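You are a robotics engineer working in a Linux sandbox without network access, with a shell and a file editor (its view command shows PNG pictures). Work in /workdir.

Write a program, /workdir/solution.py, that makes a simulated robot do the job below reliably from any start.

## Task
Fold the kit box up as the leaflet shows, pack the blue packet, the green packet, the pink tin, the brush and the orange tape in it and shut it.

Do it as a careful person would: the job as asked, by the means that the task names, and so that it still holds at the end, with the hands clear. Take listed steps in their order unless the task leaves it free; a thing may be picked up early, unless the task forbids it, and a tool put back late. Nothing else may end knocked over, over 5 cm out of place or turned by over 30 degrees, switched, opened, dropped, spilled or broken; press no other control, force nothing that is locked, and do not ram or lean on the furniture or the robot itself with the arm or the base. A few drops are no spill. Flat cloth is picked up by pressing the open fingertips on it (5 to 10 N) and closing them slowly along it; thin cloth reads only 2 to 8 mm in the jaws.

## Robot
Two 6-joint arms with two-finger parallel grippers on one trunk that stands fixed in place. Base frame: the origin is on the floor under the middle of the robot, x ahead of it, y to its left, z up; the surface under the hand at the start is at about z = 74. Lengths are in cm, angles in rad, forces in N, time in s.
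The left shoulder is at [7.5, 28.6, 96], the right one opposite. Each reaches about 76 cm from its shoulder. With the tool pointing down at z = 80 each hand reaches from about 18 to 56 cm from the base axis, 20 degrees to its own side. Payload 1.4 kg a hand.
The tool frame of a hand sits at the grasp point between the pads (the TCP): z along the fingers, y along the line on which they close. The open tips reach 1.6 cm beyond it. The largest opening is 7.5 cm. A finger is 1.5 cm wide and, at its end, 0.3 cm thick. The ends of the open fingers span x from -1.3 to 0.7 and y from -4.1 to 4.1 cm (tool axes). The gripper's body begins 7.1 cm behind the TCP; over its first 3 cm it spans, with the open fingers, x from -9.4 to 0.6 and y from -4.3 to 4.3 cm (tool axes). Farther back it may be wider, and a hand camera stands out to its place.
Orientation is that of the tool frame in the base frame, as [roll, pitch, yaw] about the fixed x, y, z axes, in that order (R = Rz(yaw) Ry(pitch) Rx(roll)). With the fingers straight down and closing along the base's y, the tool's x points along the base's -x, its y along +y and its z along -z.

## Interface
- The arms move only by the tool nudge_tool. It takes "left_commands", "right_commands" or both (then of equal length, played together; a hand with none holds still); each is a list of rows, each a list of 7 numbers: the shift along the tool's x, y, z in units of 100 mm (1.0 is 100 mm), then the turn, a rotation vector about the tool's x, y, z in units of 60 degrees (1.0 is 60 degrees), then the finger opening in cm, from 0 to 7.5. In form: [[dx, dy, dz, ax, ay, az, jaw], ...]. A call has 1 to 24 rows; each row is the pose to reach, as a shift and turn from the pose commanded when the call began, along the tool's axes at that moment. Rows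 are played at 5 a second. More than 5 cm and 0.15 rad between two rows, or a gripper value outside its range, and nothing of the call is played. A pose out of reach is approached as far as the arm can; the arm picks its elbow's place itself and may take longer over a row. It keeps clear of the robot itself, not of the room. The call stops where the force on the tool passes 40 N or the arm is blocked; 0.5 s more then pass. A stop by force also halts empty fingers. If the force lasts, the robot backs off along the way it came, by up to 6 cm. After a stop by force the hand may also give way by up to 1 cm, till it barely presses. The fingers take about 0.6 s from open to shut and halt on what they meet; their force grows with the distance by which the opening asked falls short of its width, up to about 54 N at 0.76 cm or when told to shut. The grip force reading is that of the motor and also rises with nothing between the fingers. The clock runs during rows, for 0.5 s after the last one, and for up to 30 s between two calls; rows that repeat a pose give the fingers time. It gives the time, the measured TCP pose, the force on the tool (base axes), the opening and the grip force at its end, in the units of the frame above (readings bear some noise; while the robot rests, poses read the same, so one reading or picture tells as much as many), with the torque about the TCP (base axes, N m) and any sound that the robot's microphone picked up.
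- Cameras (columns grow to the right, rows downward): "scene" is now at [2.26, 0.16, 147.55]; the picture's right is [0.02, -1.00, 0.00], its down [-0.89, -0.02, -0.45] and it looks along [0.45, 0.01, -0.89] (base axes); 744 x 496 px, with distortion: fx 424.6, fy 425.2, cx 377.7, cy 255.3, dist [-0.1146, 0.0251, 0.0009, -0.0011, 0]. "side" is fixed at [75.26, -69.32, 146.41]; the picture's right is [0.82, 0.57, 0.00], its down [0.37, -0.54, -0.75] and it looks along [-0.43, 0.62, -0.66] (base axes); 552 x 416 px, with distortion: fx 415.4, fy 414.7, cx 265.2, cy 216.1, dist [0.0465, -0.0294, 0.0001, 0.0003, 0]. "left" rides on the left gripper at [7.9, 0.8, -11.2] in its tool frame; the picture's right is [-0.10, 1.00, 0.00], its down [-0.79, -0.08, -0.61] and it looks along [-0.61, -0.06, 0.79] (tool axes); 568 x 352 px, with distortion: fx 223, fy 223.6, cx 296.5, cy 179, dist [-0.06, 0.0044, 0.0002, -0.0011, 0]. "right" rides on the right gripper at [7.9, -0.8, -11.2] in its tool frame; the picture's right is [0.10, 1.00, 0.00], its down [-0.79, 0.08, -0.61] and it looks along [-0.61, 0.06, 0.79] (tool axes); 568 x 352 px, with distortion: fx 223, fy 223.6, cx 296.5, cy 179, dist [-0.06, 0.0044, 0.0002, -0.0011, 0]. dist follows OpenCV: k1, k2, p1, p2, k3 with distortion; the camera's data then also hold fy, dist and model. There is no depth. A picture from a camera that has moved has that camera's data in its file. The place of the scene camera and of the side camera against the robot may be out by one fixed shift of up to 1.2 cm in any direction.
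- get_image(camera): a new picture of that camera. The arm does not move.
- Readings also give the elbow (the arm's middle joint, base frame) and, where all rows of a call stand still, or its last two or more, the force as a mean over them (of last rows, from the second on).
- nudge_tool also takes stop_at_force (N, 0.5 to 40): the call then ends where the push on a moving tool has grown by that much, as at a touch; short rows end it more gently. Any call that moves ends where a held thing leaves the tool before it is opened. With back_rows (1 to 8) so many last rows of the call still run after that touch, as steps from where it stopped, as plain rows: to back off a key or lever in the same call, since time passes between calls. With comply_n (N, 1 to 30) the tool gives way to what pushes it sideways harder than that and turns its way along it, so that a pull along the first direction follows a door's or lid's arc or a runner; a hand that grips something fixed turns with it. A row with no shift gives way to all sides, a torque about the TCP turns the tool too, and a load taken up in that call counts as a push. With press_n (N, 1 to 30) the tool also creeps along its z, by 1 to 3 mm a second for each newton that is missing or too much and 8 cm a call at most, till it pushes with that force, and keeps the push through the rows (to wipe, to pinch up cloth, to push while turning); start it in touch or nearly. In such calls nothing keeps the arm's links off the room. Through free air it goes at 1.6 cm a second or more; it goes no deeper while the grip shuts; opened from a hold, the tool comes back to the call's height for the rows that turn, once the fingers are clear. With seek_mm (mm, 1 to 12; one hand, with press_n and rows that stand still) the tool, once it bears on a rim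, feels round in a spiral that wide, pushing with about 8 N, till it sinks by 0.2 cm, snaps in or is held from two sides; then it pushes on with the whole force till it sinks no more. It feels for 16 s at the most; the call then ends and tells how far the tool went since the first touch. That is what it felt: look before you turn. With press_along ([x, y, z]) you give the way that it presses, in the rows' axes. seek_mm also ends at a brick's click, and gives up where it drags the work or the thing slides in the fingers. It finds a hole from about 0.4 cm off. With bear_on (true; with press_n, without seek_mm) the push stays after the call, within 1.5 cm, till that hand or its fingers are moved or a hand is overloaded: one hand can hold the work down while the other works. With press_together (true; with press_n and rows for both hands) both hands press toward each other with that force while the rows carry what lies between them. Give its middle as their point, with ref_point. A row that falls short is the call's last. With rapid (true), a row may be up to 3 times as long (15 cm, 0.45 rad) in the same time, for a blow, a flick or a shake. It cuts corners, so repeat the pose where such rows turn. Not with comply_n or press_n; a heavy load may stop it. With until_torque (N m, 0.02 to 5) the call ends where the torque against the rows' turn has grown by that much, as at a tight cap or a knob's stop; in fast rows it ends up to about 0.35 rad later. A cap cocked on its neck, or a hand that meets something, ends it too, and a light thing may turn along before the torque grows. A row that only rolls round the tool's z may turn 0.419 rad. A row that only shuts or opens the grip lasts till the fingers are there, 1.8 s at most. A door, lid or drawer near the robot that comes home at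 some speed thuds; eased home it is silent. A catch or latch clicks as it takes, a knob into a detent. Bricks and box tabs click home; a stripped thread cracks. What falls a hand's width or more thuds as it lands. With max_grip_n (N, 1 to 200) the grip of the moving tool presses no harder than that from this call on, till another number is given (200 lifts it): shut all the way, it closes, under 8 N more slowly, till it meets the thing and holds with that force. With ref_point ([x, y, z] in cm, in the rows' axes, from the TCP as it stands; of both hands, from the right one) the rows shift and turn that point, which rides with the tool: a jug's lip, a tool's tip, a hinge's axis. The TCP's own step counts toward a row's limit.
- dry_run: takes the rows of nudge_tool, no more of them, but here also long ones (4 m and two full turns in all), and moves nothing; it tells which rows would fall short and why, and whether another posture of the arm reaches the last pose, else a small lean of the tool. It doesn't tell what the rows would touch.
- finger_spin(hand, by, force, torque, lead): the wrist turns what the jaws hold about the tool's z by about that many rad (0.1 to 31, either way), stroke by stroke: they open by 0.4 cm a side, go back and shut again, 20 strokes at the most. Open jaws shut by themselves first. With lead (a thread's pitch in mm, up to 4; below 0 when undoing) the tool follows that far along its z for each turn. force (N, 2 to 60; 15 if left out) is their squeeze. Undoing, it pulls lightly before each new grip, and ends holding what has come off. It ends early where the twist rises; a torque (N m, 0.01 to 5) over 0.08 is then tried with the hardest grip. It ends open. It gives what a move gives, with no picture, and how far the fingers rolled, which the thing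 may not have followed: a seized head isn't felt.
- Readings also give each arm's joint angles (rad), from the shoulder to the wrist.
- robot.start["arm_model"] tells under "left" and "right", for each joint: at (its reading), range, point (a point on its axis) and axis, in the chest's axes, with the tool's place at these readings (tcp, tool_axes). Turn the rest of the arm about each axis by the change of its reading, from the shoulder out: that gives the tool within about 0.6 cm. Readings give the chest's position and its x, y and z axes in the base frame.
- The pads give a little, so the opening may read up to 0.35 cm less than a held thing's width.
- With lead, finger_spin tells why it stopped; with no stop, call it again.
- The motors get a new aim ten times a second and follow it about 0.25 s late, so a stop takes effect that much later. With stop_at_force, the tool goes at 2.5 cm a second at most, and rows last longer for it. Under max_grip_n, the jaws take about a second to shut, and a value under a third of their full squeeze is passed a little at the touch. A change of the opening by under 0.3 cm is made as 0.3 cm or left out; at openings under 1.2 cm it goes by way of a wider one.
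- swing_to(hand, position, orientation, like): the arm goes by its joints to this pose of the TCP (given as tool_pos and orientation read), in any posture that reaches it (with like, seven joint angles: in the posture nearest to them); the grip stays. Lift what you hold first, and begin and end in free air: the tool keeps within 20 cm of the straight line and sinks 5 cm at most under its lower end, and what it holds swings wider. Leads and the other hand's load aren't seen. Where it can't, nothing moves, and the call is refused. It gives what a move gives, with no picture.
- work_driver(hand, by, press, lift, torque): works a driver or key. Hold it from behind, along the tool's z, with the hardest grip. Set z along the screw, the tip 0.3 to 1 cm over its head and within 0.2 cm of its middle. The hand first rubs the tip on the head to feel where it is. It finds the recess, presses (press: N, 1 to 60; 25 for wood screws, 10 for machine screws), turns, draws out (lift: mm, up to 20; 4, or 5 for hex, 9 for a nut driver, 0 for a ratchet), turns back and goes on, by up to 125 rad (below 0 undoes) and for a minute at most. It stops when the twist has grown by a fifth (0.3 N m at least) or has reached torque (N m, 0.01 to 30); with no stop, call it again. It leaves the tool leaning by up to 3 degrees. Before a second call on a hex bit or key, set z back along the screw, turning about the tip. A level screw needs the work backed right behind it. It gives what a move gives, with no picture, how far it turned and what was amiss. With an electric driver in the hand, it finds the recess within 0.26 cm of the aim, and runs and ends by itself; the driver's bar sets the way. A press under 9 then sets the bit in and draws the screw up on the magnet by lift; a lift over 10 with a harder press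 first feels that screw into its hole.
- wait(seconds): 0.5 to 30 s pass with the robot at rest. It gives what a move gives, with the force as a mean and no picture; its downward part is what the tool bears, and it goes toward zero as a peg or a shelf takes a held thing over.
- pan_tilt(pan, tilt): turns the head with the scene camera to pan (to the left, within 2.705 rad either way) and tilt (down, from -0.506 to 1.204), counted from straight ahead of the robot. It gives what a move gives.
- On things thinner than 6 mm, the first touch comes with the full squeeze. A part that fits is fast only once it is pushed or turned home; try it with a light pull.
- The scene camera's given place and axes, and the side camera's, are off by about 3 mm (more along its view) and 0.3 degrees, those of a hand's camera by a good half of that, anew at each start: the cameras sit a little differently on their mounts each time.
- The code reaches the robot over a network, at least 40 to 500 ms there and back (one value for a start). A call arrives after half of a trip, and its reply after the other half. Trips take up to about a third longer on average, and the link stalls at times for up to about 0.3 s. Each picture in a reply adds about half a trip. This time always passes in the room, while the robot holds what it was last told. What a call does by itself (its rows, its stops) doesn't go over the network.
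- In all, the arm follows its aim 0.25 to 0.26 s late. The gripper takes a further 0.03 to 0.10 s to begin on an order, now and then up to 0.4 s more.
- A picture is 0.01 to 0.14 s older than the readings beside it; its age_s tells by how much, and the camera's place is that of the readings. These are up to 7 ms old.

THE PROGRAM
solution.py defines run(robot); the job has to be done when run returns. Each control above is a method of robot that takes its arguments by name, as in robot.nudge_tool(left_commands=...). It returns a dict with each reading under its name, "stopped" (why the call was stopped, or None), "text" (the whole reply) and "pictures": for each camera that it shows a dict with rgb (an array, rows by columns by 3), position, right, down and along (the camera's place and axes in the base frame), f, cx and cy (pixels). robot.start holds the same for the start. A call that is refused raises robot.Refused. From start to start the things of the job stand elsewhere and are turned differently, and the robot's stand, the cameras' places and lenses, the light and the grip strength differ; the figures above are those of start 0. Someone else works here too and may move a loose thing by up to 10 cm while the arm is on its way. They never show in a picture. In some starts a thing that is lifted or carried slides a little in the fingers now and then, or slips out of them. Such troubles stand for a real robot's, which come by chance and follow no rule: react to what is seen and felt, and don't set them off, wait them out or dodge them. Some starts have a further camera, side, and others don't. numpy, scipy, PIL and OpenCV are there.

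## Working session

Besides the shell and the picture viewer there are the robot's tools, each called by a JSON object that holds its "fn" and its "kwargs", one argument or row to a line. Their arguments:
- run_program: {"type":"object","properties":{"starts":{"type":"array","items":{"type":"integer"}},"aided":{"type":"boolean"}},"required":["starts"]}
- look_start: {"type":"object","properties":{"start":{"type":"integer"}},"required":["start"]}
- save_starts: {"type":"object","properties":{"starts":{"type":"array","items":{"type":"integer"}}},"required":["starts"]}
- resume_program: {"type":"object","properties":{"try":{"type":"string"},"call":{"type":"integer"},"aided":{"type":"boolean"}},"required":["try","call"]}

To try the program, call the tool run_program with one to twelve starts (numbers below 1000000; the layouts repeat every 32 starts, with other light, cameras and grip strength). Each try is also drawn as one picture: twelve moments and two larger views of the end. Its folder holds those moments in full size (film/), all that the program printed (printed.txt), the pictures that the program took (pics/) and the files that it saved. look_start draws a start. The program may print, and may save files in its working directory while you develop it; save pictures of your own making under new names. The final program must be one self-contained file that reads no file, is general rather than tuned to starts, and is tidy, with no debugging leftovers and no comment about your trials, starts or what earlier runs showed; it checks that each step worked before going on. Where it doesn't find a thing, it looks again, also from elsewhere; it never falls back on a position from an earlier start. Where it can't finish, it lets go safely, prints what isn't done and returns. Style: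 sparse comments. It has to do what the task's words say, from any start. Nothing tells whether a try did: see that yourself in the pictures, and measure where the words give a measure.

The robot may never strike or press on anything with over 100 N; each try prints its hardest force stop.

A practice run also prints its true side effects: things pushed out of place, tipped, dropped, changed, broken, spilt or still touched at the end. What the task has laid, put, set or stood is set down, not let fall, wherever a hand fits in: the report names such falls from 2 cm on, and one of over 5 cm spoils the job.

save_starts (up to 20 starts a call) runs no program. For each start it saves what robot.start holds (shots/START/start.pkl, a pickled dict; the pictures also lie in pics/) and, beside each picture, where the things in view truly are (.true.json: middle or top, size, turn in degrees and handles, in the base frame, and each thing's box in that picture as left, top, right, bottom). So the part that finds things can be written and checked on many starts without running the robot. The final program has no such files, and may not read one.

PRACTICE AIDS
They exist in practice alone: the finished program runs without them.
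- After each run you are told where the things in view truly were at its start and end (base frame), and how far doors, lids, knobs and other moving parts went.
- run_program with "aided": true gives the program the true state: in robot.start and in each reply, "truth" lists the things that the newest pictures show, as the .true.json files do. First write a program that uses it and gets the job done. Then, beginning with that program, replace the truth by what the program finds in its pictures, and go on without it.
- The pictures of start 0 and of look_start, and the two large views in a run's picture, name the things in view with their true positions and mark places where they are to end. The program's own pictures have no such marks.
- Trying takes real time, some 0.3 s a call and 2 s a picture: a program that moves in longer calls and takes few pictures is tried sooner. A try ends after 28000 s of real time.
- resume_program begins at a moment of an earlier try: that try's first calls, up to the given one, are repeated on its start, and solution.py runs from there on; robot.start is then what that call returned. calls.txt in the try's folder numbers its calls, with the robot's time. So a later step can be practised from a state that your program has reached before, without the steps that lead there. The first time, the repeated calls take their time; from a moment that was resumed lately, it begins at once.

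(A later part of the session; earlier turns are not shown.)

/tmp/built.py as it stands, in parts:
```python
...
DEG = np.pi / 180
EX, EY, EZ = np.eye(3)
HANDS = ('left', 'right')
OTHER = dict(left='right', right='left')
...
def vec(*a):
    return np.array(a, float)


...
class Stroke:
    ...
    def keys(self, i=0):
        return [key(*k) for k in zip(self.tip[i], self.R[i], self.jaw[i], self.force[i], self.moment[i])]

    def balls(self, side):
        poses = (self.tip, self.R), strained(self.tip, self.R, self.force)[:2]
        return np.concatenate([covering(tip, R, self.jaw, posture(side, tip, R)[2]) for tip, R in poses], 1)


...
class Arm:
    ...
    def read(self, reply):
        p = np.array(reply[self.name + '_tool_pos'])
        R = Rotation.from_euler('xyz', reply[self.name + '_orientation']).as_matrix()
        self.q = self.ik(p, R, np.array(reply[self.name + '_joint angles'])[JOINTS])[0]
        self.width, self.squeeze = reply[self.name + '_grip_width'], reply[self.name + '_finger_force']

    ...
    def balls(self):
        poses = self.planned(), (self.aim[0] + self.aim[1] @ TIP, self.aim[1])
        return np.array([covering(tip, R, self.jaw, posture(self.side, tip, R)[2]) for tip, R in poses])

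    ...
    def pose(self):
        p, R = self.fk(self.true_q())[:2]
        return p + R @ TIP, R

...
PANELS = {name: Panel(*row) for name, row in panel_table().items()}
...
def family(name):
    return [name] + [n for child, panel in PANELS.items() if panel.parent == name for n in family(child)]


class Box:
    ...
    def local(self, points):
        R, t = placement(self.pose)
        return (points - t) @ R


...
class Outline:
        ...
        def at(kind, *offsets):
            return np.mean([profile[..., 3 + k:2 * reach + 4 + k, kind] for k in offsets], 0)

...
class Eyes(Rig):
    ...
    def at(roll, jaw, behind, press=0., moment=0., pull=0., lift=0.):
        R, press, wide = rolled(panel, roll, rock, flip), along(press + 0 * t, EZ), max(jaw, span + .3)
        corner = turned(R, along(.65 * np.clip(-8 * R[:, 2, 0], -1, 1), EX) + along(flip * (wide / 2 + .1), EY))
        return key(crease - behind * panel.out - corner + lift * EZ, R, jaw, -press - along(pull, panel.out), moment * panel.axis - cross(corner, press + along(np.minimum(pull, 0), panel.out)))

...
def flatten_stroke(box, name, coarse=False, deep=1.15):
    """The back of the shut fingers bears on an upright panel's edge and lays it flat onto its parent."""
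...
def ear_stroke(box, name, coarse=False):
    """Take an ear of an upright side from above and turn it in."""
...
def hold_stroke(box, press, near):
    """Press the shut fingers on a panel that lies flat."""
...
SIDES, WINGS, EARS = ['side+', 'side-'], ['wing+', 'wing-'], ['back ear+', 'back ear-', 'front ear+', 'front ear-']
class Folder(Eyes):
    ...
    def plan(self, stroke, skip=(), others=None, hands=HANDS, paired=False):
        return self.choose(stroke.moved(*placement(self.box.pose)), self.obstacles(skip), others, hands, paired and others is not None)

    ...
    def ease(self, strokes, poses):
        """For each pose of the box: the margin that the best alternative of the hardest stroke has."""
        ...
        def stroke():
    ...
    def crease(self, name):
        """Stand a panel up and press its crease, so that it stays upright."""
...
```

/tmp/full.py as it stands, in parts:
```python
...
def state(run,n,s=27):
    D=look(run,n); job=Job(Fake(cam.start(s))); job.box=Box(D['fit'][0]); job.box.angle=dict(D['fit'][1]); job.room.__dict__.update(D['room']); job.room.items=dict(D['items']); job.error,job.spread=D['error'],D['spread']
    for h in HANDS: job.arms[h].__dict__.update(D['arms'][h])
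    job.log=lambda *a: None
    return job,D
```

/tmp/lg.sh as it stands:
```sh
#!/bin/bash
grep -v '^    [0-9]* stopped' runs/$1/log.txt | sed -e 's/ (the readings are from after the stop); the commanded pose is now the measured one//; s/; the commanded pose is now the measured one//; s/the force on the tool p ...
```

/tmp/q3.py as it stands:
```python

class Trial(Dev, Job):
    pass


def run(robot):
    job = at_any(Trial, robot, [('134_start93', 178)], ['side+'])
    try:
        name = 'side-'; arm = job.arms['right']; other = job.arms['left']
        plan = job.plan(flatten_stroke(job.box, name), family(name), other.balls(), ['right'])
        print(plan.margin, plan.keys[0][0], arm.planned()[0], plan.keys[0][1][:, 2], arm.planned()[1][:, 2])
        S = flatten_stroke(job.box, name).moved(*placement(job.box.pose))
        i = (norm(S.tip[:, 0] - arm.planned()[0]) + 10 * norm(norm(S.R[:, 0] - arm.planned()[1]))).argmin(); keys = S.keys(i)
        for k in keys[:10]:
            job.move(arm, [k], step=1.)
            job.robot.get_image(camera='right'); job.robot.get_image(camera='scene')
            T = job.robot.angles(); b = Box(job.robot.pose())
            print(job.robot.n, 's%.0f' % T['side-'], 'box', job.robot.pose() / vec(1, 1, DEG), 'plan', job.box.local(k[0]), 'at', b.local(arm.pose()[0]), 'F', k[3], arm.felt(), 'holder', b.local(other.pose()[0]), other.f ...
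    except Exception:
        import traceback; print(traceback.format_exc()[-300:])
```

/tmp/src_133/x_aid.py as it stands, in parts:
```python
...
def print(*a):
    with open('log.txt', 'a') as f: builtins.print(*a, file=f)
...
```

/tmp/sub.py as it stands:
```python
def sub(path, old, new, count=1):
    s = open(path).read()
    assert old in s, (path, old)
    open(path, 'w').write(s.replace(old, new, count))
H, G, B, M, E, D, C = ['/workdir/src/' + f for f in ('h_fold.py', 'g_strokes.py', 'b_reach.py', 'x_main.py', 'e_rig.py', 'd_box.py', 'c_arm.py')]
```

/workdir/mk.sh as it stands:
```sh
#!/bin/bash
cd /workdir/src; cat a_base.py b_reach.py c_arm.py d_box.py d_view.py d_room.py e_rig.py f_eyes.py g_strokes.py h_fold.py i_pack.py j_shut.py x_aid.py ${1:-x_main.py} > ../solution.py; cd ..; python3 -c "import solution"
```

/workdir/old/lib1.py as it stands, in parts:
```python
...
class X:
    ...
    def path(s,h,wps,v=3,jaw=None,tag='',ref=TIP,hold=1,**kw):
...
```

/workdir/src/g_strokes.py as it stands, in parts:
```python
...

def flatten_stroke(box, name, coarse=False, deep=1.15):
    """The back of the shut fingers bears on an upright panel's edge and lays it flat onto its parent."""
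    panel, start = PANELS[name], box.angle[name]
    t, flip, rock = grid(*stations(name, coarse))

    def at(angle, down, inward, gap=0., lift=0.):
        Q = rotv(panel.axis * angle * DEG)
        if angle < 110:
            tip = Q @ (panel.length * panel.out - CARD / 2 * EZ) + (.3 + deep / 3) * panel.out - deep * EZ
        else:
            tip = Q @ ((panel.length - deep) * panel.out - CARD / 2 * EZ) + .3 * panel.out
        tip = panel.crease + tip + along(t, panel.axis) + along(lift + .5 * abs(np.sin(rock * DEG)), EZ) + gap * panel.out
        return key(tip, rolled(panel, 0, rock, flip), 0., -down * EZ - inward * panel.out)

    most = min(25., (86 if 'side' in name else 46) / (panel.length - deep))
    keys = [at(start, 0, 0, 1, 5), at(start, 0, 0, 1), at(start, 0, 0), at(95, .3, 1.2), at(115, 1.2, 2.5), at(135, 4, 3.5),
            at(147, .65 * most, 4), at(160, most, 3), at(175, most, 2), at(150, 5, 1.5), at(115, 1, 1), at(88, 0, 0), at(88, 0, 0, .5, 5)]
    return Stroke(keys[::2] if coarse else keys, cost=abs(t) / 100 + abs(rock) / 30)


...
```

{"fn": "resume_program", "kwargs": {
  "try": "134_start93",
  "call": 178,
  "aided": true
}}

```text
start 93: the program ran to its end; ended at 328 s after 30 calls; force stops 0; side effects: wj kit is still touched; wj kit left side is still touched; picture: runs/135_start93/film.png
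truly, at the start (base frame, cm): kit box middle [52.3, -10.4, 74.1], turned 14.0 degrees; blue packet middle [49.1, -47.2, 74.9], turned 163.0 degrees; kit box inside top [52.3, -10.2, 74.3], turned 14.0 degrees; green packet middle [52.8, -37.2, 74.9], turned 50.0 degrees; pink tin middle [66.1, -37.0, 74.8], turned -148.0 degrees; brush middle [41.4, 41.9, 74.9], turned 26.0 degrees; orange tape middle [50.4, 33.9, 74.9], turned -16.0 degrees; kit box left lid wing middle [35.3, 9.3, 74.1], turned to 0.0 degrees (shut 90.0, open 0.0); kit box left back ear middle [37.1, -2.2, 74.1], turned to 0.0 degrees (shut 90.0, open 0.0); kit box lid middle [46.7, 11.8, 74.1], turned to 0.0 degrees (shut 90.0, open 0.0); kit box lid flap middle [44.1, 22.3, 74.1], turned to 0.0 degrees (shut 90.0, open 0.0); kit box back wall middle [49.5, 1.0, 74.1], turned to -0.0 degrees (shut 90.0, open 0.0); kit box left side middle [40.0, -13.5, 74.1], turned to 0.0 degrees (shut 90.0, open 0.0); kit box right lid wing middle [58.0, 15.0, 74.1], turned to 0.0 degrees (shut 90.0, open 0.0); kit box right back ear middle [61.8, 4.0, 74.1], turned to 0.0 degrees (shut 90.0, open 0.0); kit box left front ear middle [42.8, -24.9, 74.1], turned to -0.0 degrees (shut 90.0, open 0.0)
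truly, at the end (base frame, cm): kit box middle [46.6, -3.3, 74.1], turned 44.0 degrees; blue packet middle [49.1, -47.2, 74.9], turned 163.0 degrees; kit box inside top [46.5, -3.2, 74.3], turned 44.0 degrees; green packet middle [52.8, -37.2, 74.9], turned 50.0 degrees; pink tin middle [66.1, -37.0, 74.8], turned -148.0 degrees; brush middle [41.4, 41.9, 74.9], turned 26.0 degrees; orange tape middle [50.4, 33.9, 74.9], turned -16.0 degrees; kit box left front ear middle [48.1, -18.2, 76.5], turned to -0.0 degrees (shut 90.0, open 0.0); kit box left side middle [40.0, -9.7, 76.5], turned to 112.1 degrees (shut 90.0, open 0.0); kit box back wall middle [38.5, 5.1, 74.2], turned to 0.2 degrees (shut 90.0, open 0.0); kit box right back ear middle [47.4, 13.0, 76.5], turned to -32.3 degrees (shut 90.0, open 0.0); kit box right side middle [54.1, 3.9, 76.7], turned to 84.8 degrees (shut 90.0, open 0.0); kit box front wall middle [54.7, -11.8, 74.2], turned to 0.0 degrees (shut 90.0, open 0.0); kit box wall top middle [56.7, -13.9, 74.2], turned to 0.1 degrees (shut 90.0, open 0.0); kit box inner wall middle [58.7, -15.9, 74.2], turned to 0.0 degrees (shut 90.0, open 0.0); kit box left back ear middle [31.9, -1.3, 76.5], turned to 0.0 degrees (shut 90.0, open 0.0)
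truly, parts that move: kit box left lid wing turns from 90 (shut) to 0 (open) degrees: 0 at the start, 0 to 0.1 on the way, 0.1 at the end; kit box left back ear turns from 90 (shut) to 0 (open) degrees: 0 at the start, -0.3 to 0.1 on the way, 0 at the end; kit box lid turns from 90 (shut) to 0 (open) degrees: 0 at the start, -0.2 to 0.1 on the way, -0.1 at the end; kit box lid flap turns from 90 (shut) to 0 (open) degrees: 0 at the start, 0 to 0 on the way, -0 at the end; kit box back wall turns from 90 (shut) to 0 (open) degrees: -0 at the start, -1.1 to 1.9 on the way, 0.2 at the end; kit box left side turns from 90 (shut) to 0 (open) degrees: 0 at the start, 0 to 117.8 on the way, 112.1 at the end; kit box right lid wing turns from 90 (shut) to 0 (open) degrees: 0 at the start, 0 to 0.2 on the way, 0.1 at the end; kit box right back ear turns from 90 (shut) to 0 (open) degrees: 0 at the start, -38 to 1.7 on the way, -32.3 at the end
```

```bash
cd /workdir; cat runs/135_start93/log.txt; cd runs/135_start93/pics; ls | tr '\n' ' '; python3 - <<'E'
import cv2,glob,numpy as np
f=sorted(glob.glob('*_right.png')); f=f[-8:]
ims=[cv2.imread(x) for x in f]
cv2.imwrite('/workdir/v/a.png',np.vstack([np.hstack(ims[i:i+2]) for i in range(0,8,2)]))
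E
```

```text
at ('134_start93', 178) 0.004
2.6689490452254434 [ 41.3 -18.1  82.3] [ 41.  -18.1  82.3] [ 0.  0. -1.] [ 0.  0. -1.]
181 s59 box [46.5 -3.4 44. ] plan [-14.5  -7.    8.3] at [-14.   -6.8   8.2] F [0. 0. 0.] [ 0.3 -0.1  0.2] holder [ 5.   6.5 -0.1] [  1.4  -0.1 -16. ] [0.1, 0.0, 17.7]
184 s59 box [46.5 -3.4 44. ] plan [-14.5  -7.    3.3] at [-13.9  -6.8   3.1] F [0. 0. 0.] [ 0.2 -0.1  0.6] holder [ 5.   6.5 -0.1] [  1.4  -0.1 -16.1] [-1.1, 0.3, 16.9]
187 s59 box [46.5 -3.4 44. ] plan [-13.5  -7.    3.3] at [-13.1  -6.9   3.1] F [0. 0. 0.] [ 0.1  0.2 -0.1] holder [ 5.   6.5 -0.1] [  1.4  -0.1 -16. ] [0.1, -0.3, 16.8]
190 s82 box [46.6 -3.4 44. ] plan [-10.5  -7.    4. ] at [-10.4  -6.9   4.1] F [ 0.9  0.8 -0.3] [ 0.9  1.5 -1.9] holder [ 5.   6.6 -0.1] [  1.4  -0.1 -16. ] [0.2, 0.5, 17.3]
193 s102 box [46.6 -3.4 44. ] plan [-8.9 -7.   3.7] at [-8.7 -6.8  3.6] F [ 1.8  1.7 -1.2] [ 1.9  2.1 -2.3] holder [ 5.   6.5 -0.1] [  1.4  -0.1 -16.1] [-0.4, -0.6, 18.0]
196 s116 box [46.6 -3.3 44. ] plan [-7.8 -7.   3. ] at [-8.2 -6.7  2.7] F [ 2.5  2.4 -4. ] [ 2.8  3.  -4.8] holder [ 4.9  6.5 -0.1] [  1.4  -0.1 -16. ] [-0.5, -1.0, 16.8]
199 s111 box [46.6 -3.3 44. ] plan [-7.3 -7.   2.4] at [-9.3 -6.7  0.8] F [  2.9   2.8 -14.3] [ 2.6  3.4 -9.7] holder [ 4.9  6.5 -0.1] [  1.4  -0.1 -16.1] [0.2, -0.3, 17.6]
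202 s113 box [46.6 -3.3 44. ] plan [-6.8 -7.   1.6] at [-9.5 -6.9  0.4] F [  2.1   2.1 -22.1] [  1.    2.9 -18.4] holder [ 5.   6.5 -0.1] [  1.3  -0.1 -15.7] [0.2, 0.5, 17.0]
205 s113 box [46.6 -3.3 44. ] plan [-6.6 -7.   0.6] at [-9.5 -6.9  0.4] F [  1.4   1.4 -22.1] [  0.5   2.8 -21.8] holder [ 5.   6.5 -0.1] [  1.3  -0.1 -15.7] [0.7, -0.1, 16.9]
208 s112 box [46.6 -3.3 44. ] plan [-7.1 -7.   2.2] at [-9.3 -6.7  0.1] F [ 1.1  1.  -5. ] [ 2.3  2.6 -0.6] holder [ 4.9  6.5 -0.1] [  1.4  -0.1 -16. ] [-1.0, 1.2, 18.9]
213_right.json 213_right.png 215_right.json 215_right.png 216_scene.json 216_scene.png 218_right.json 218_right.png 219_scene.json 219_scene.png 221_right.json 221_right.png 222_scene.json 222_scene.png 224_right.json 224_right.png 225_scene.json 225_scene.png 227_right.json 227_right.png 228_scene.json 228_scene.png 230_right.json 230_right.png 231_scene.json 231_scene.png 233_right.json 233_right.png 234_scene.json 234_scene.png 236_right.json 236_right.png 237_scene.json 237_scene.png 239_right.json 239_right.png 240_scene.json 240_scene.png 242_right.json 242_right.png 243_scene.json 243_scene.png 
```

View /workdir/v/a.png

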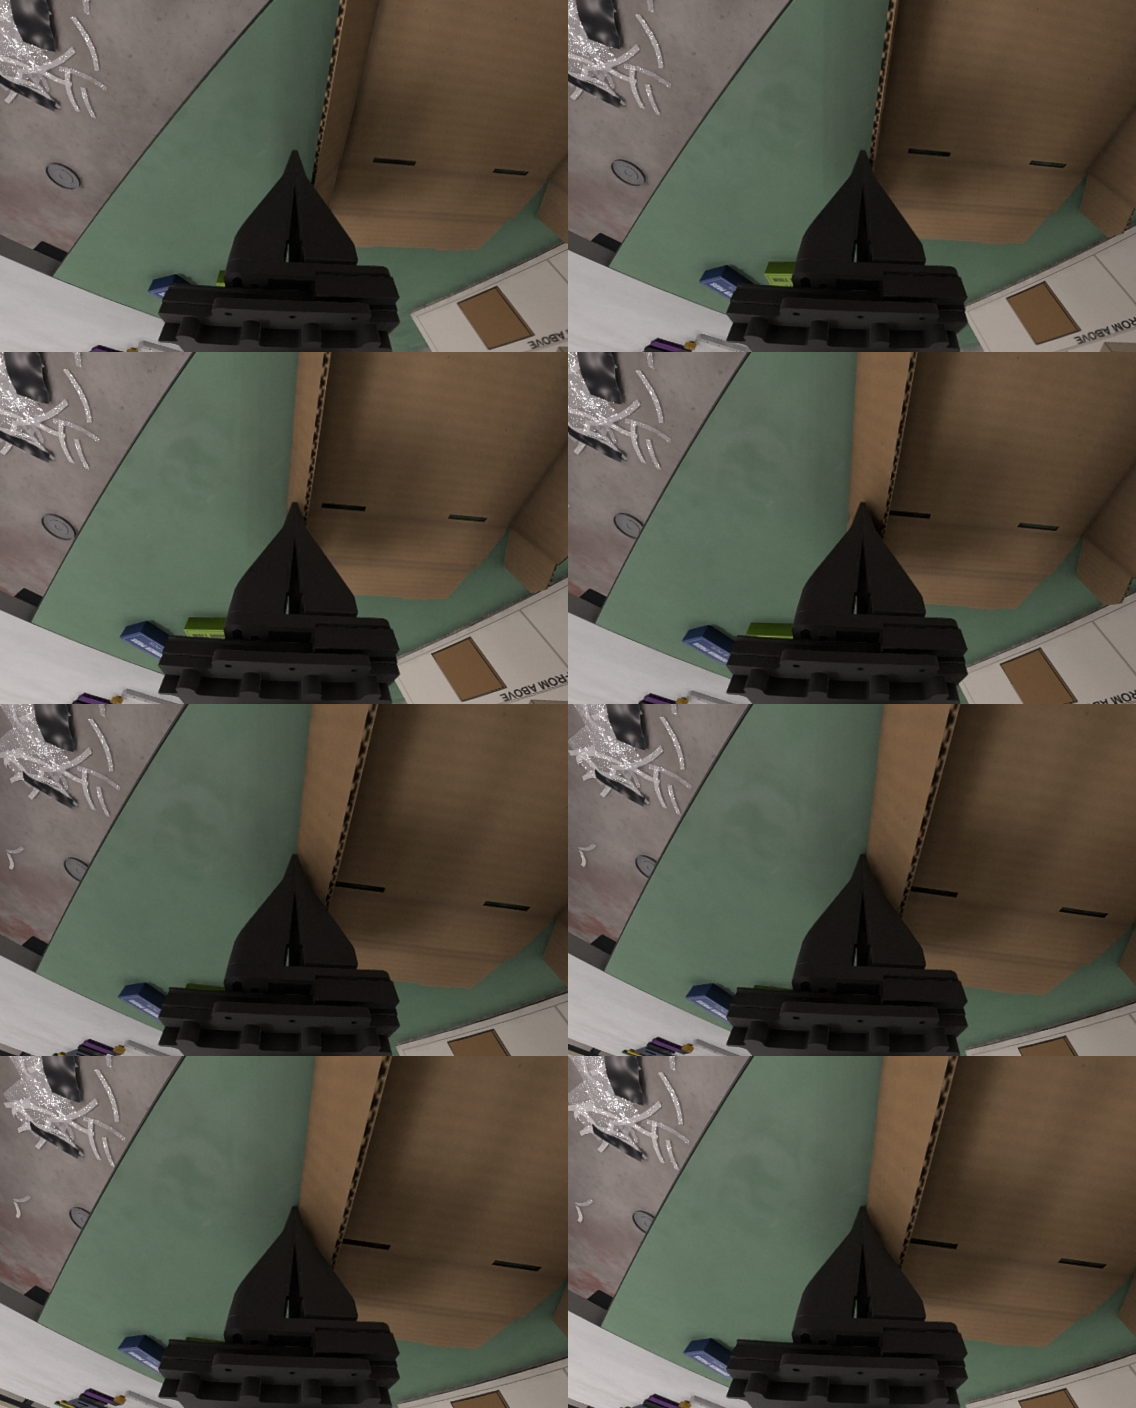

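```bash
cd /workdir; cp -r src /tmp/src_134; python3 - <<'E'
import sys; sys.path.append('/tmp')
from sub import *
sub(G,"def flatten_stroke(box, name, coarse=False, deep=1.15):","def flatten_stroke(box, name, coarse=False, deep=1.15, lead=0.):")
sub(G,"""at(95, .3, 1.2), at(115, 1.2, 2.5), at(135, 4, 3.5),
            at(147, .65 * most, 4), at(160, most, 3), at(175, most, 2), at(150, 5, 1.5), at(115, 1, 1), at(88, 0, 0), at(88, 0, 0, .5, 5)]""",
"""at(95, .3, 1.2), at(115, 1.2, 2.5, -lead / 2), at(135, 3.5, 3.5, -lead),
            at(145, .28 * most, 4, -lead), at(153, .65 * most, 4, -lead), at(162, most, 3, -lead / 2), at(175, most, 2), at(150, 5, 1.5),
            at(115, 1, 1), at(88, 0, 0), at(88, 0, 0, .5, 5)]""")
E
sed -i 's/S = flatten_stroke(job.box, name)/S = flatten_stroke(job.box, name, lead=0.)/; s/for k in keys\[:10\]:/for k in keys[2:11]:/; s/job.robot.get_image(camera=.right.); //' /tmp/q3.py; sed -i 's/        for k in keys\[2:11\]:/        job.move(arm, keys[:2])\n        for k in keys[2:11]:/' /tmp/q3.py; ./mk.sh /tmp/q3.py
```

```text
(no output)
```

{"fn": "resume_program", "kwargs": {
  "try": "134_start93",
  "call": 178,
  "aided": true
}}

```text
start 93: the program ran to its end; ended at 327 s after 19 calls; force stops 0; side effects: wj kit is still touched; wj kit left side is still touched; picture: runs/136_start93/film.png
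truly, at the start (base frame, cm): kit box middle [52.3, -10.4, 74.1], turned 14.0 degrees; blue packet middle [49.1, -47.2, 74.9], turned 163.0 degrees; kit box inside top [52.3, -10.2, 74.3], turned 14.0 degrees; green packet middle [52.8, -37.2, 74.9], turned 50.0 degrees; pink tin middle [66.1, -37.0, 74.8], turned -148.0 degrees; brush middle [41.4, 41.9, 74.9], turned 26.0 degrees; orange tape middle [50.4, 33.9, 74.9], turned -16.0 degrees; kit box left lid wing middle [35.3, 9.3, 74.1], turned to 0.0 degrees (shut 90.0, open 0.0); kit box left back ear middle [37.1, -2.2, 74.1], turned to 0.0 degrees (shut 90.0, open 0.0); kit box lid middle [46.7, 11.8, 74.1], turned to 0.0 degrees (shut 90.0, open 0.0); kit box lid flap middle [44.1, 22.3, 74.1], turned to 0.0 degrees (shut 90.0, open 0.0); kit box back wall middle [49.5, 1.0, 74.1], turned to -0.0 degrees (shut 90.0, open 0.0); kit box left side middle [40.0, -13.5, 74.1], turned to 0.0 degrees (shut 90.0, open 0.0); kit box right lid wing middle [58.0, 15.0, 74.1], turned to 0.0 degrees (shut 90.0, open 0.0); kit box right back ear middle [61.8, 4.0, 74.1], turned to 0.0 degrees (shut 90.0, open 0.0); kit box left front ear middle [42.8, -24.9, 74.1], turned to -0.0 degrees (shut 90.0, open 0.0)
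truly, at the end (base frame, cm): kit box middle [46.6, -3.3, 74.1], turned 44.0 degrees; blue packet middle [49.1, -47.2, 74.9], turned 163.0 degrees; kit box inside top [46.4, -3.2, 74.3], turned 44.0 degrees; green packet middle [52.8, -37.2, 74.9], turned 50.0 degrees; pink tin middle [66.1, -37.0, 74.8], turned -148.0 degrees; brush middle [41.4, 41.9, 74.9], turned 26.0 degrees; kit box left front ear middle [48.0, -17.7, 76.8], turned to -30.1 degrees (shut 90.0, open 0.0); kit box left side middle [40.7, -8.9, 75.6], turned to 144.6 degrees (shut 90.0, open 0.0); kit box back wall middle [38.5, 5.1, 74.1], turned to 0.1 degrees (shut 90.0, open 0.0); kit box right back ear middle [47.4, 13.0, 76.5], turned to -32.3 degrees (shut 90.0, open 0.0); kit box right side middle [54.1, 3.8, 76.7], turned to 84.8 degrees (shut 90.0, open 0.0); kit box front wall middle [54.7, -11.8, 74.2], turned to 0.0 degrees (shut 90.0, open 0.0); kit box wall top middle [56.7, -13.9, 74.2], turned to 0.1 degrees (shut 90.0, open 0.0); kit box inner wall middle [58.6, -16.0, 74.2], turned to 0.0 degrees (shut 90.0, open 0.0); kit box left back ear middle [32.3, -1.3, 76.8], turned to -30.6 degrees (shut 90.0, open 0.0); kit box lid middle [30.7, 13.2, 74.2], turned to -0.1 degrees (shut 90.0, open 0.0)
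truly, parts that move: kit box left lid wing turns from 90 (shut) to 0 (open) degrees: 0 at the start, 0 to 0 on the way, 0 at the end; kit box left back ear turns from 90 (shut) to 0 (open) degrees: 0 at the start, -40.2 to 0 on the way, -30.6 at the end; kit box lid turns from 90 (shut) to 0 (open) degrees: 0 at the start, -0.1 to 0 on the way, -0.1 at the end; kit box lid flap turns from 90 (shut) to 0 (open) degrees: 0 at the start, 0 to 0 on the way, 0 at the end; kit box back wall turns from 90 (shut) to 0 (open) degrees: -0 at the start, -0 to 0.1 on the way, 0.1 at the end; kit box left side turns from 90 (shut) to 0 (open) degrees: 0 at the start, 0 to 150.6 on the way, 144.6 at the end; kit box right lid wing turns from 90 (shut) to 0 (open) degrees: 0 at the start, 0 to 0.1 on the way, 0.1 at the end; kit box right back ear turns from 90 (shut) to 0 (open) degrees: 0 at the start, -32.3 to 0 on the way, -32.3 at the end
```

```bash
cd /workdir; cat runs/136_start93/log.txt | cut -c1-130; /tmp/lg.sh 134_start95 130 | sed -n 12,60p
```

```text
at ('134_start93', 178) 0.004
2.3903004863472415 [ 41.3 -18.1  82.3] [ 41.  -18.1  82.3] [ 0.  0. -1.] [ 0.  0. -1.]
181 s59 box [46.5 -3.4 44. ] plan [-13.5  -7.    3.3] at [-13.1  -6.9   3.1] F [0. 0. 0.] [ 0.2  0.3 -0.7] holder [ 5.1  6.5 -0.1]
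183 s81 box [46.6 -3.4 44. ] plan [-10.5  -7.    4. ] at [-10.4  -6.9   4.1] F [ 0.9  0.8 -0.3] [ 1.   1.6 -2.3] holder [ 5.   6.5
185 s102 box [46.6 -3.4 44. ] plan [-8.9 -7.   3.7] at [-8.7 -6.8  3.8] F [ 1.8  1.7 -1.2] [ 1.9  2.  -1.9] holder [ 5.   6.5 -0.1
187 s117 box [46.6 -3.3 44. ] plan [-7.8 -7.   3. ] at [-8.1 -6.7  2.9] F [ 2.5  2.4 -3.5] [ 2.8  3.1 -5.2] holder [ 4.9  6.5 -0.1
189 s135 box [46.6 -3.3 44. ] plan [-7.3 -7.   2.5] at [-7.5 -6.7  2.2] F [ 2.9  2.8 -6.2] [ 2.8  3.2 -7.4] holder [ 4.9  6.5 -0.1
191 s140 box [46.6 -3.3 44. ] plan [-7.  -7.   2.1] at [-7.4 -6.8  2.1] F [  2.9   2.8 -14.3] [  2.1   2.9 -14.7] holder [ 4.9  6.
193 s146 box [46.6 -3.3 44. ] plan [-6.8 -7.   1.5] at [-7.3 -6.7  2. ] F [  2.1   2.1 -22.1] [  0.7   2.2 -23.7] holder [ 5.   6.
195 s151 box [46.6 -3.3 44. ] plan [-6.6 -7.   0.6] at [-7.1 -6.8  1.8] F [  1.4   1.4 -22.1] [ -0.1   1.8 -26.3] holder [ 5.   6.
197 s145 box [46.6 -3.3 44. ] plan [-7.1 -7.   2.2] at [-7.2 -6.8  1.8] F [ 1.1  1.  -5. ] [ 1.   1.1 -4.4] holder [ 4.9  6.5 -0.1
155 290s flatten r m2.2 side+ | [43 5 -26.] [0.7 -0.2 -0.4] s+ 86/86 fe+ -36/-38 be+ -35~-2
169 318s flatten l m3.6 side- | [43 5 -27.] [0.4 -0.1 -0.6] be+ -36~-37 s- 86/84 fe- -36/-37 be- -37/-37
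checkpoint flat call 170
185 359s pinch l m0.3 inner [42.] | [43 5 -27.] [0.4 -0.1 0.2] top 12/0 inn 13/16
195 376s slide l m6.3 [43.3 5.4 -0.5] [41.2 2.4 -0.3] | [41 3 -19.] [0.5 -0.2 0.2] 
205 390s slide l m6.3 [41.1 2.6 -0.3] [37.2 2.6 -0.5] | [37 3 -25.] [0.4 -0.2 -0.3] 
folding the back ear+: no postures for both hands
210 402s review None | [37 3 -26.] [0.6 -0.1 -0.5] 
220 419s slide r m4.1 [37.1 2.8 -0.4] [37.2 -0.2 -0.4] | [37 -0 -26.] [0.3 -0 -0.6] 
231 434s slide r m4.2 [37.2 -0.3 -0.4] [37.1 2.7 -0.4] | [37 3 -26.] [0.4 -0.1 -0.1] 
folding the back ear+: no postures for both hands
236 443s review None | [37 3 -26.] [0.5 -0.1 0.1] 
246 460s slide l m3.5 [37.3 2.7 -0.5] [39.4 5.8 -0.5] | [39 6 -26.] [0.4 -0.1 0.3] inn 17/16
256 473s slide l m5.0 [39.1 5.8 -0.4] [39.1 2.8 -0.4] | [39 3 -25.] [0.4 -0.1 -0.2] 
folding the back ear+: no postures for both hands
261 483s review None | [39 3 -25.] [0.5 -0.1 -0.2] 
271 501s slide r m4.5 [38.9 3.1 -0.4] [36.9 0.1 -0.6] | [36 -0 -33.] [0.5 -0.1 -0 ] 
284 525s slide l m2.3 [36.4 -0.2 -0.6] [38.4 2.8 -0.4] | [38 3 -25.] [0.5 -0.2 -0.1] 
folding the back ear+: no postures for both hands
290 537s review None | [39 3 -25.] [0.6 -0.1 -0.3] 
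300 555s slide r m5.1 [38.6 2.8 -0.4] [36.6 -0.2 -0.6] | [36 -1 -33.] [0.6 -0.1 -0.1] 
310 569s slide r m5.7 [36.1 -0.5 -0.6] [38.1 2.5 -0.4] | [38 2 -25.] [0.6 -0.1 -0.2] 
folding the back ear+: no postures for both hands
315 579s review None | [38 3 -25.] [0.6 -0.1 -0.3] 
326 596s slide l m3.8 [37.9 2.4 -0.4] [40 5.5 -0.4] | [40 5 -25.] [0.4 -0.2 -0.2] 
337 618s slide r m6.3 [39.6 5.7 -0.4] [39.5 2.5 -0.4] | [40 3 -25.] [0.4 -0 -0 ] 
folding the back ear+: no postures for both hands
343 630s review None | [40 3 -25.] [0.5 -0.1 0.1] 
Traceback (most recent call last):
 File "solution.py", line 2393, in run
 try: f()
 ~^^
 File "solution.py", line 1943, in fold_ears
 self.fold_ear(name)
 ~~~~~~~~~~~~~^^^^^^
 File "solution.py", line 1845, in fold_ear
 self.persist('folding the ' + name, lambda: self.box.angle[name] > enough, step, tries, [name])
 ~~~~~~~~~~~~^^^^^^^^^^^^^^^^^^^^^^^^^^^^^^^^^^^^^^^^^^^^^^^^^^^^^^^^^^^^^^^^^^^^^^^^^^^^^^^^^^^
 File "solution.py", line 1776, in persist
 raise Trouble(what + ' is not done')
<run_path>.Trouble: folding the back ear+ is not done

cpu 48
```

```bash
cd /workdir; cat /tmp/full.py; cat > /tmp/f2.py <<'E'
exec(open('/tmp/full.py').read())
job,D=state('134_start95',210)
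r=job.room
print(job.box.pose/vec(1,1,DEG), r.near,r.far,r.right,r.left,r.leaflet, {n:p.round() for n,p in r.items.items()})
for name in EARS:
    print(name,'ease',job.ease([ear_stroke(job.box,name,True)],job.box.pose[None]))
    for hand in HANDS:
        work=job.plan(ear_stroke(job.box,name),family(PANELS[name].parent),hands=[hand])
        h=job.plan(hold_stroke(job.box,9,-1.2*PANELS[name].crease[1]*EY),(),work.balls(),[OTHER[hand]])
        w2=job.plan(ear_stroke(job.box,name),family(PANELS[name].parent),h.balls(),hands=[hand])
        print('  ',hand,'%.1f %.1f'%(work.margin,work.score),work.stroke.top,'holder %.1f'%h.margin,job.box.local(h.keys[-1][0]),'w2 %.1f'%w2.margin)
E
python3 /tmp/f2.py; sed -n 95,173p src/d_room.py
```

```text
import sys,time,pickle; sys.path.insert(0,'/workdir'); sys.path.insert(0,'/tmp')
_t=open('/tmp/ev.py').read().replace("'a_base b_reach c_arm d_box d_view d_room e_rig f_eyes'","'a_base b_reach c_arm d_box d_view d_room e_rig f_eyes g_strokes h_fold i_pack j_shut'").replace('job=Eyes(','job=Job(')
exec(_t)
def state(run,n,s=27):
    D=look(run,n); job=Job(Fake(cam.start(s))); job.box=Box(D['fit'][0]); job.box.angle=dict(D['fit'][1]); job.room.__dict__.update(D['room']); job.room.items=dict(D['items']); job.error,job.spread=D['error'],D['spread']
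    for h in HANDS: job.arms[h].__dict__.update(D['arms'][h])
    job.log=lambda *a: None
    return job,D
[ 37.17   2.81 -25.51] 30.5 100.75 -46.75 69.75 [75.69 14.82  0.12] {'blue packet': array([ 44., -24.,  -4.]), 'green packet': array([ 55., -32.,   2.]), 'pink tin': array([ 37., -39.,  -3.]), 'orange tape': array([30., 37.,  0.]), 'brush': array([51., 47.,  6.])}
back ear+ ease [-2.2]
   left -2.2 34.8 [163.95] holder 2.4 [-0.  -5.   0.3] w2 -2.2
   right -8.9 7450.7 [100.] holder 1.7 [-5.  17.   0.3] w2 -8.9
back ear- ease [3.17]
   left 1.6 0.5 [170.] holder 2.6 [  5.  -12.    0.3] w2 1.6
   right -2.6 48.9 [100.] holder -1.3 [-5.  22.   0.3] w2 -2.6
front ear+ ease [4.35]
   left -6.3 565.9 [65.] holder -4.5 [ -0.  -12.    0.3] w2 -6.3
   right 0.4 3.6 [147.] holder 2.7 [-5.   5.5  0.3] w2 0.4
front ear- ease [-4.83]
   left -7.4 1661.3 [170.] holder -1.2 [  5.  -12.    0.3] w2 -7.4
   right -4.4 118.2 [100.] holder 3.0 [5.  5.5 0.3] w2 -4.4
        off = dict(zip([*ITEMS, 'grey', 'card', 'table'], norm(tone - tones[:, None, None].astype(np.float32))))
        grey, brush = off.pop('grey'), off.pop('brush')
        signs = {name: np.clip((np.min([v for n, v in off.items() if n != name], 0) - off[name]) / .15, -1, 1) for name in off}
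        coloured = np.max([signs[name] for name in ITEMS if name in signs], 0) > 0
        bare = free & (off['table'] < .15)
        dark = np.median(light[bare]) - light if bare.any() else 0 * light
        ground = opened(light, .4)
        sunken = (closed(ground, 1.8) - ground) * ('brush' in self.handled)
        signs = {name: signs[name] * np.clip((grey - .08) / .12, 0, 1) for name in ITEMS if name in signs}
        signs = {name: np.maximum(sign, 2 * closed(sign > .1, 2.2) - 1) for name, sign in signs.items()}
        signs['brush'] = np.where(behind(panels), (sunken - .2) / .1, np.minimum((off['table'] - .19) / .07, (dark - .1) / .1)).clip(-1, 1)
        signs['brush'][(closed(coloured, 1.) > 0) | (x < self.near) | ('brush' in self.stowed) & ~behind(panels[:1])] = -1
        return {name: smooth(np.where(around, -1, sign) * free, 1.) for name, sign in signs.items()}

    def spot(self, view, box, random):
        """The poses of the items that a view shows well enough, on the table or on the card."""
        found = {}
        for name, signs in self.evidence(view, box).items():
            height = ITEMS[name][2]
            points = np.array([[girth(name, grow) + z * EZ for z in (1.8 - height, 1.8)] for grow in (-1, -.45, .45, .9)])

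            def marks(poses):
                seen = pick(signs, charted(view, placed(points.reshape(-1, 3), poses))).reshape(-1, *points.shape[:-1]).min(2)
                return seen[:, :2].mean((1, 2)), -seen[:, 2:].mean((1, 2))

            peaks, crowd = smooth(signs, 4) - smooth(signs, 12) / 2, []
            for k in range(4):
                i, j = np.unravel_index(peaks.argmax(), peaks.shape)
                crowd.append(CHART[i, j] + random.normal(size=(60, 3)) * vec(.8, .8, 3))
                peaks[max(i - 16, 0):i + 16, max(j - 16, 0):j + 16] = -9
            pose = search(lambda poses: np.average(marks(poses), 0, (3, 2)), np.vstack(crowd), vec(.5, .5, .15), random, 8)[0]
            inside, outside = marks(pose[None])
            if inside > .12 and outside > .35 and inside + outside > 1.05:
                found[name] = pose
        return found

    def gap(self, balls):
        """The gap between covered arms and the leaflet or the wall beside the table."""
        gaps = self.left - 2 - balls[..., 1]
        if self.leaflet is not None:
            R, t = placement(self.leaflet)
            x, y, z = np.moveaxis((balls - t) @ R, -1, 0)
            beyond = np.stack([z * np.cos(SLOPE) - x * np.sin(SLOPE), abs(y) - SHEET[0] / 2, z - SHEET[1]], -1)
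            gaps = np.minimum(gaps, norm(beyond.clip(0)) + np.minimum(beyond.max(-1), 0))
        return (gaps - RADII).min(-1) - .5

    def footing(self, tip, R, jaw, force):
        """How well the table bears fingertips that press down, or feel their way along it."""
        inside = tip[..., 0] - self.near - 1.5 - abs(R[..., 0, 1]) * jaw / 2
        return np.where((force[..., 2] < -2.5) & (tip[..., 2] < TABLE + 2.5), 2 * inside, 9).min(-1)

    def rim_gap(self, points):
        """How far points are inside the table's edges and in front of the leaflet."""
        R, t = placement(self.leaflet)
        (x, y), (ahead, aside) = points.T[:2], ((points - t) @ R).T[:2]
        return np.minimum.reduce([x - self.near, self.left - y, y - self.right, np.maximum(-ahead, abs(aside) - SHEET[0] / 2)])

    def top(self, name, pose):
        return placed(np.vstack([girth(name), 0 * EZ]) + 1.8 * EZ, pose)

    def loose(self, skip=()):
        return np.vstack([self.top(name, pose) for name, pose in self.items.items() if name not in skip] + [np.zeros((0, 3))])

    def poise(self, rims, pose, contents):
        """How much nearer to the table's edge the box could safely lie."""
        return min(rims[:, 0].mean() - 6, pose[0] - (9 if contents else 6)) - self.near

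    def fit(self, rims):
        """How much room the box has to spare on the table."""
        return self.rim_gap(np.maximum(rims, (self.near + 9, -999, 0))).min() - 1.5

    def berth(self, box, poses, skip):
        """How much room the box would have to spare among the things, which need more near the table's edge."""
        rims, gaps = box.rims(), [np.full(poses.shape[:-1], 9.)]
        fences = ConvexHull(rims[rims[:, 2] < 2.5, :2]).equations
        for name in set(self.items) - set(skip):
            local = (self.top(name, self.items[name]) - poses[..., None, :] * vec(1, 1, 0)) @ spin(EZ, poses[..., 2])
            gaps.append((local[..., :2] @ fences[:, :2].T + fences[:, 2]).max(-1).min(-1) - np.clip(self.near + 8 - self.items[name][0], .8, 5))
        return np.min(gaps, 0)
```

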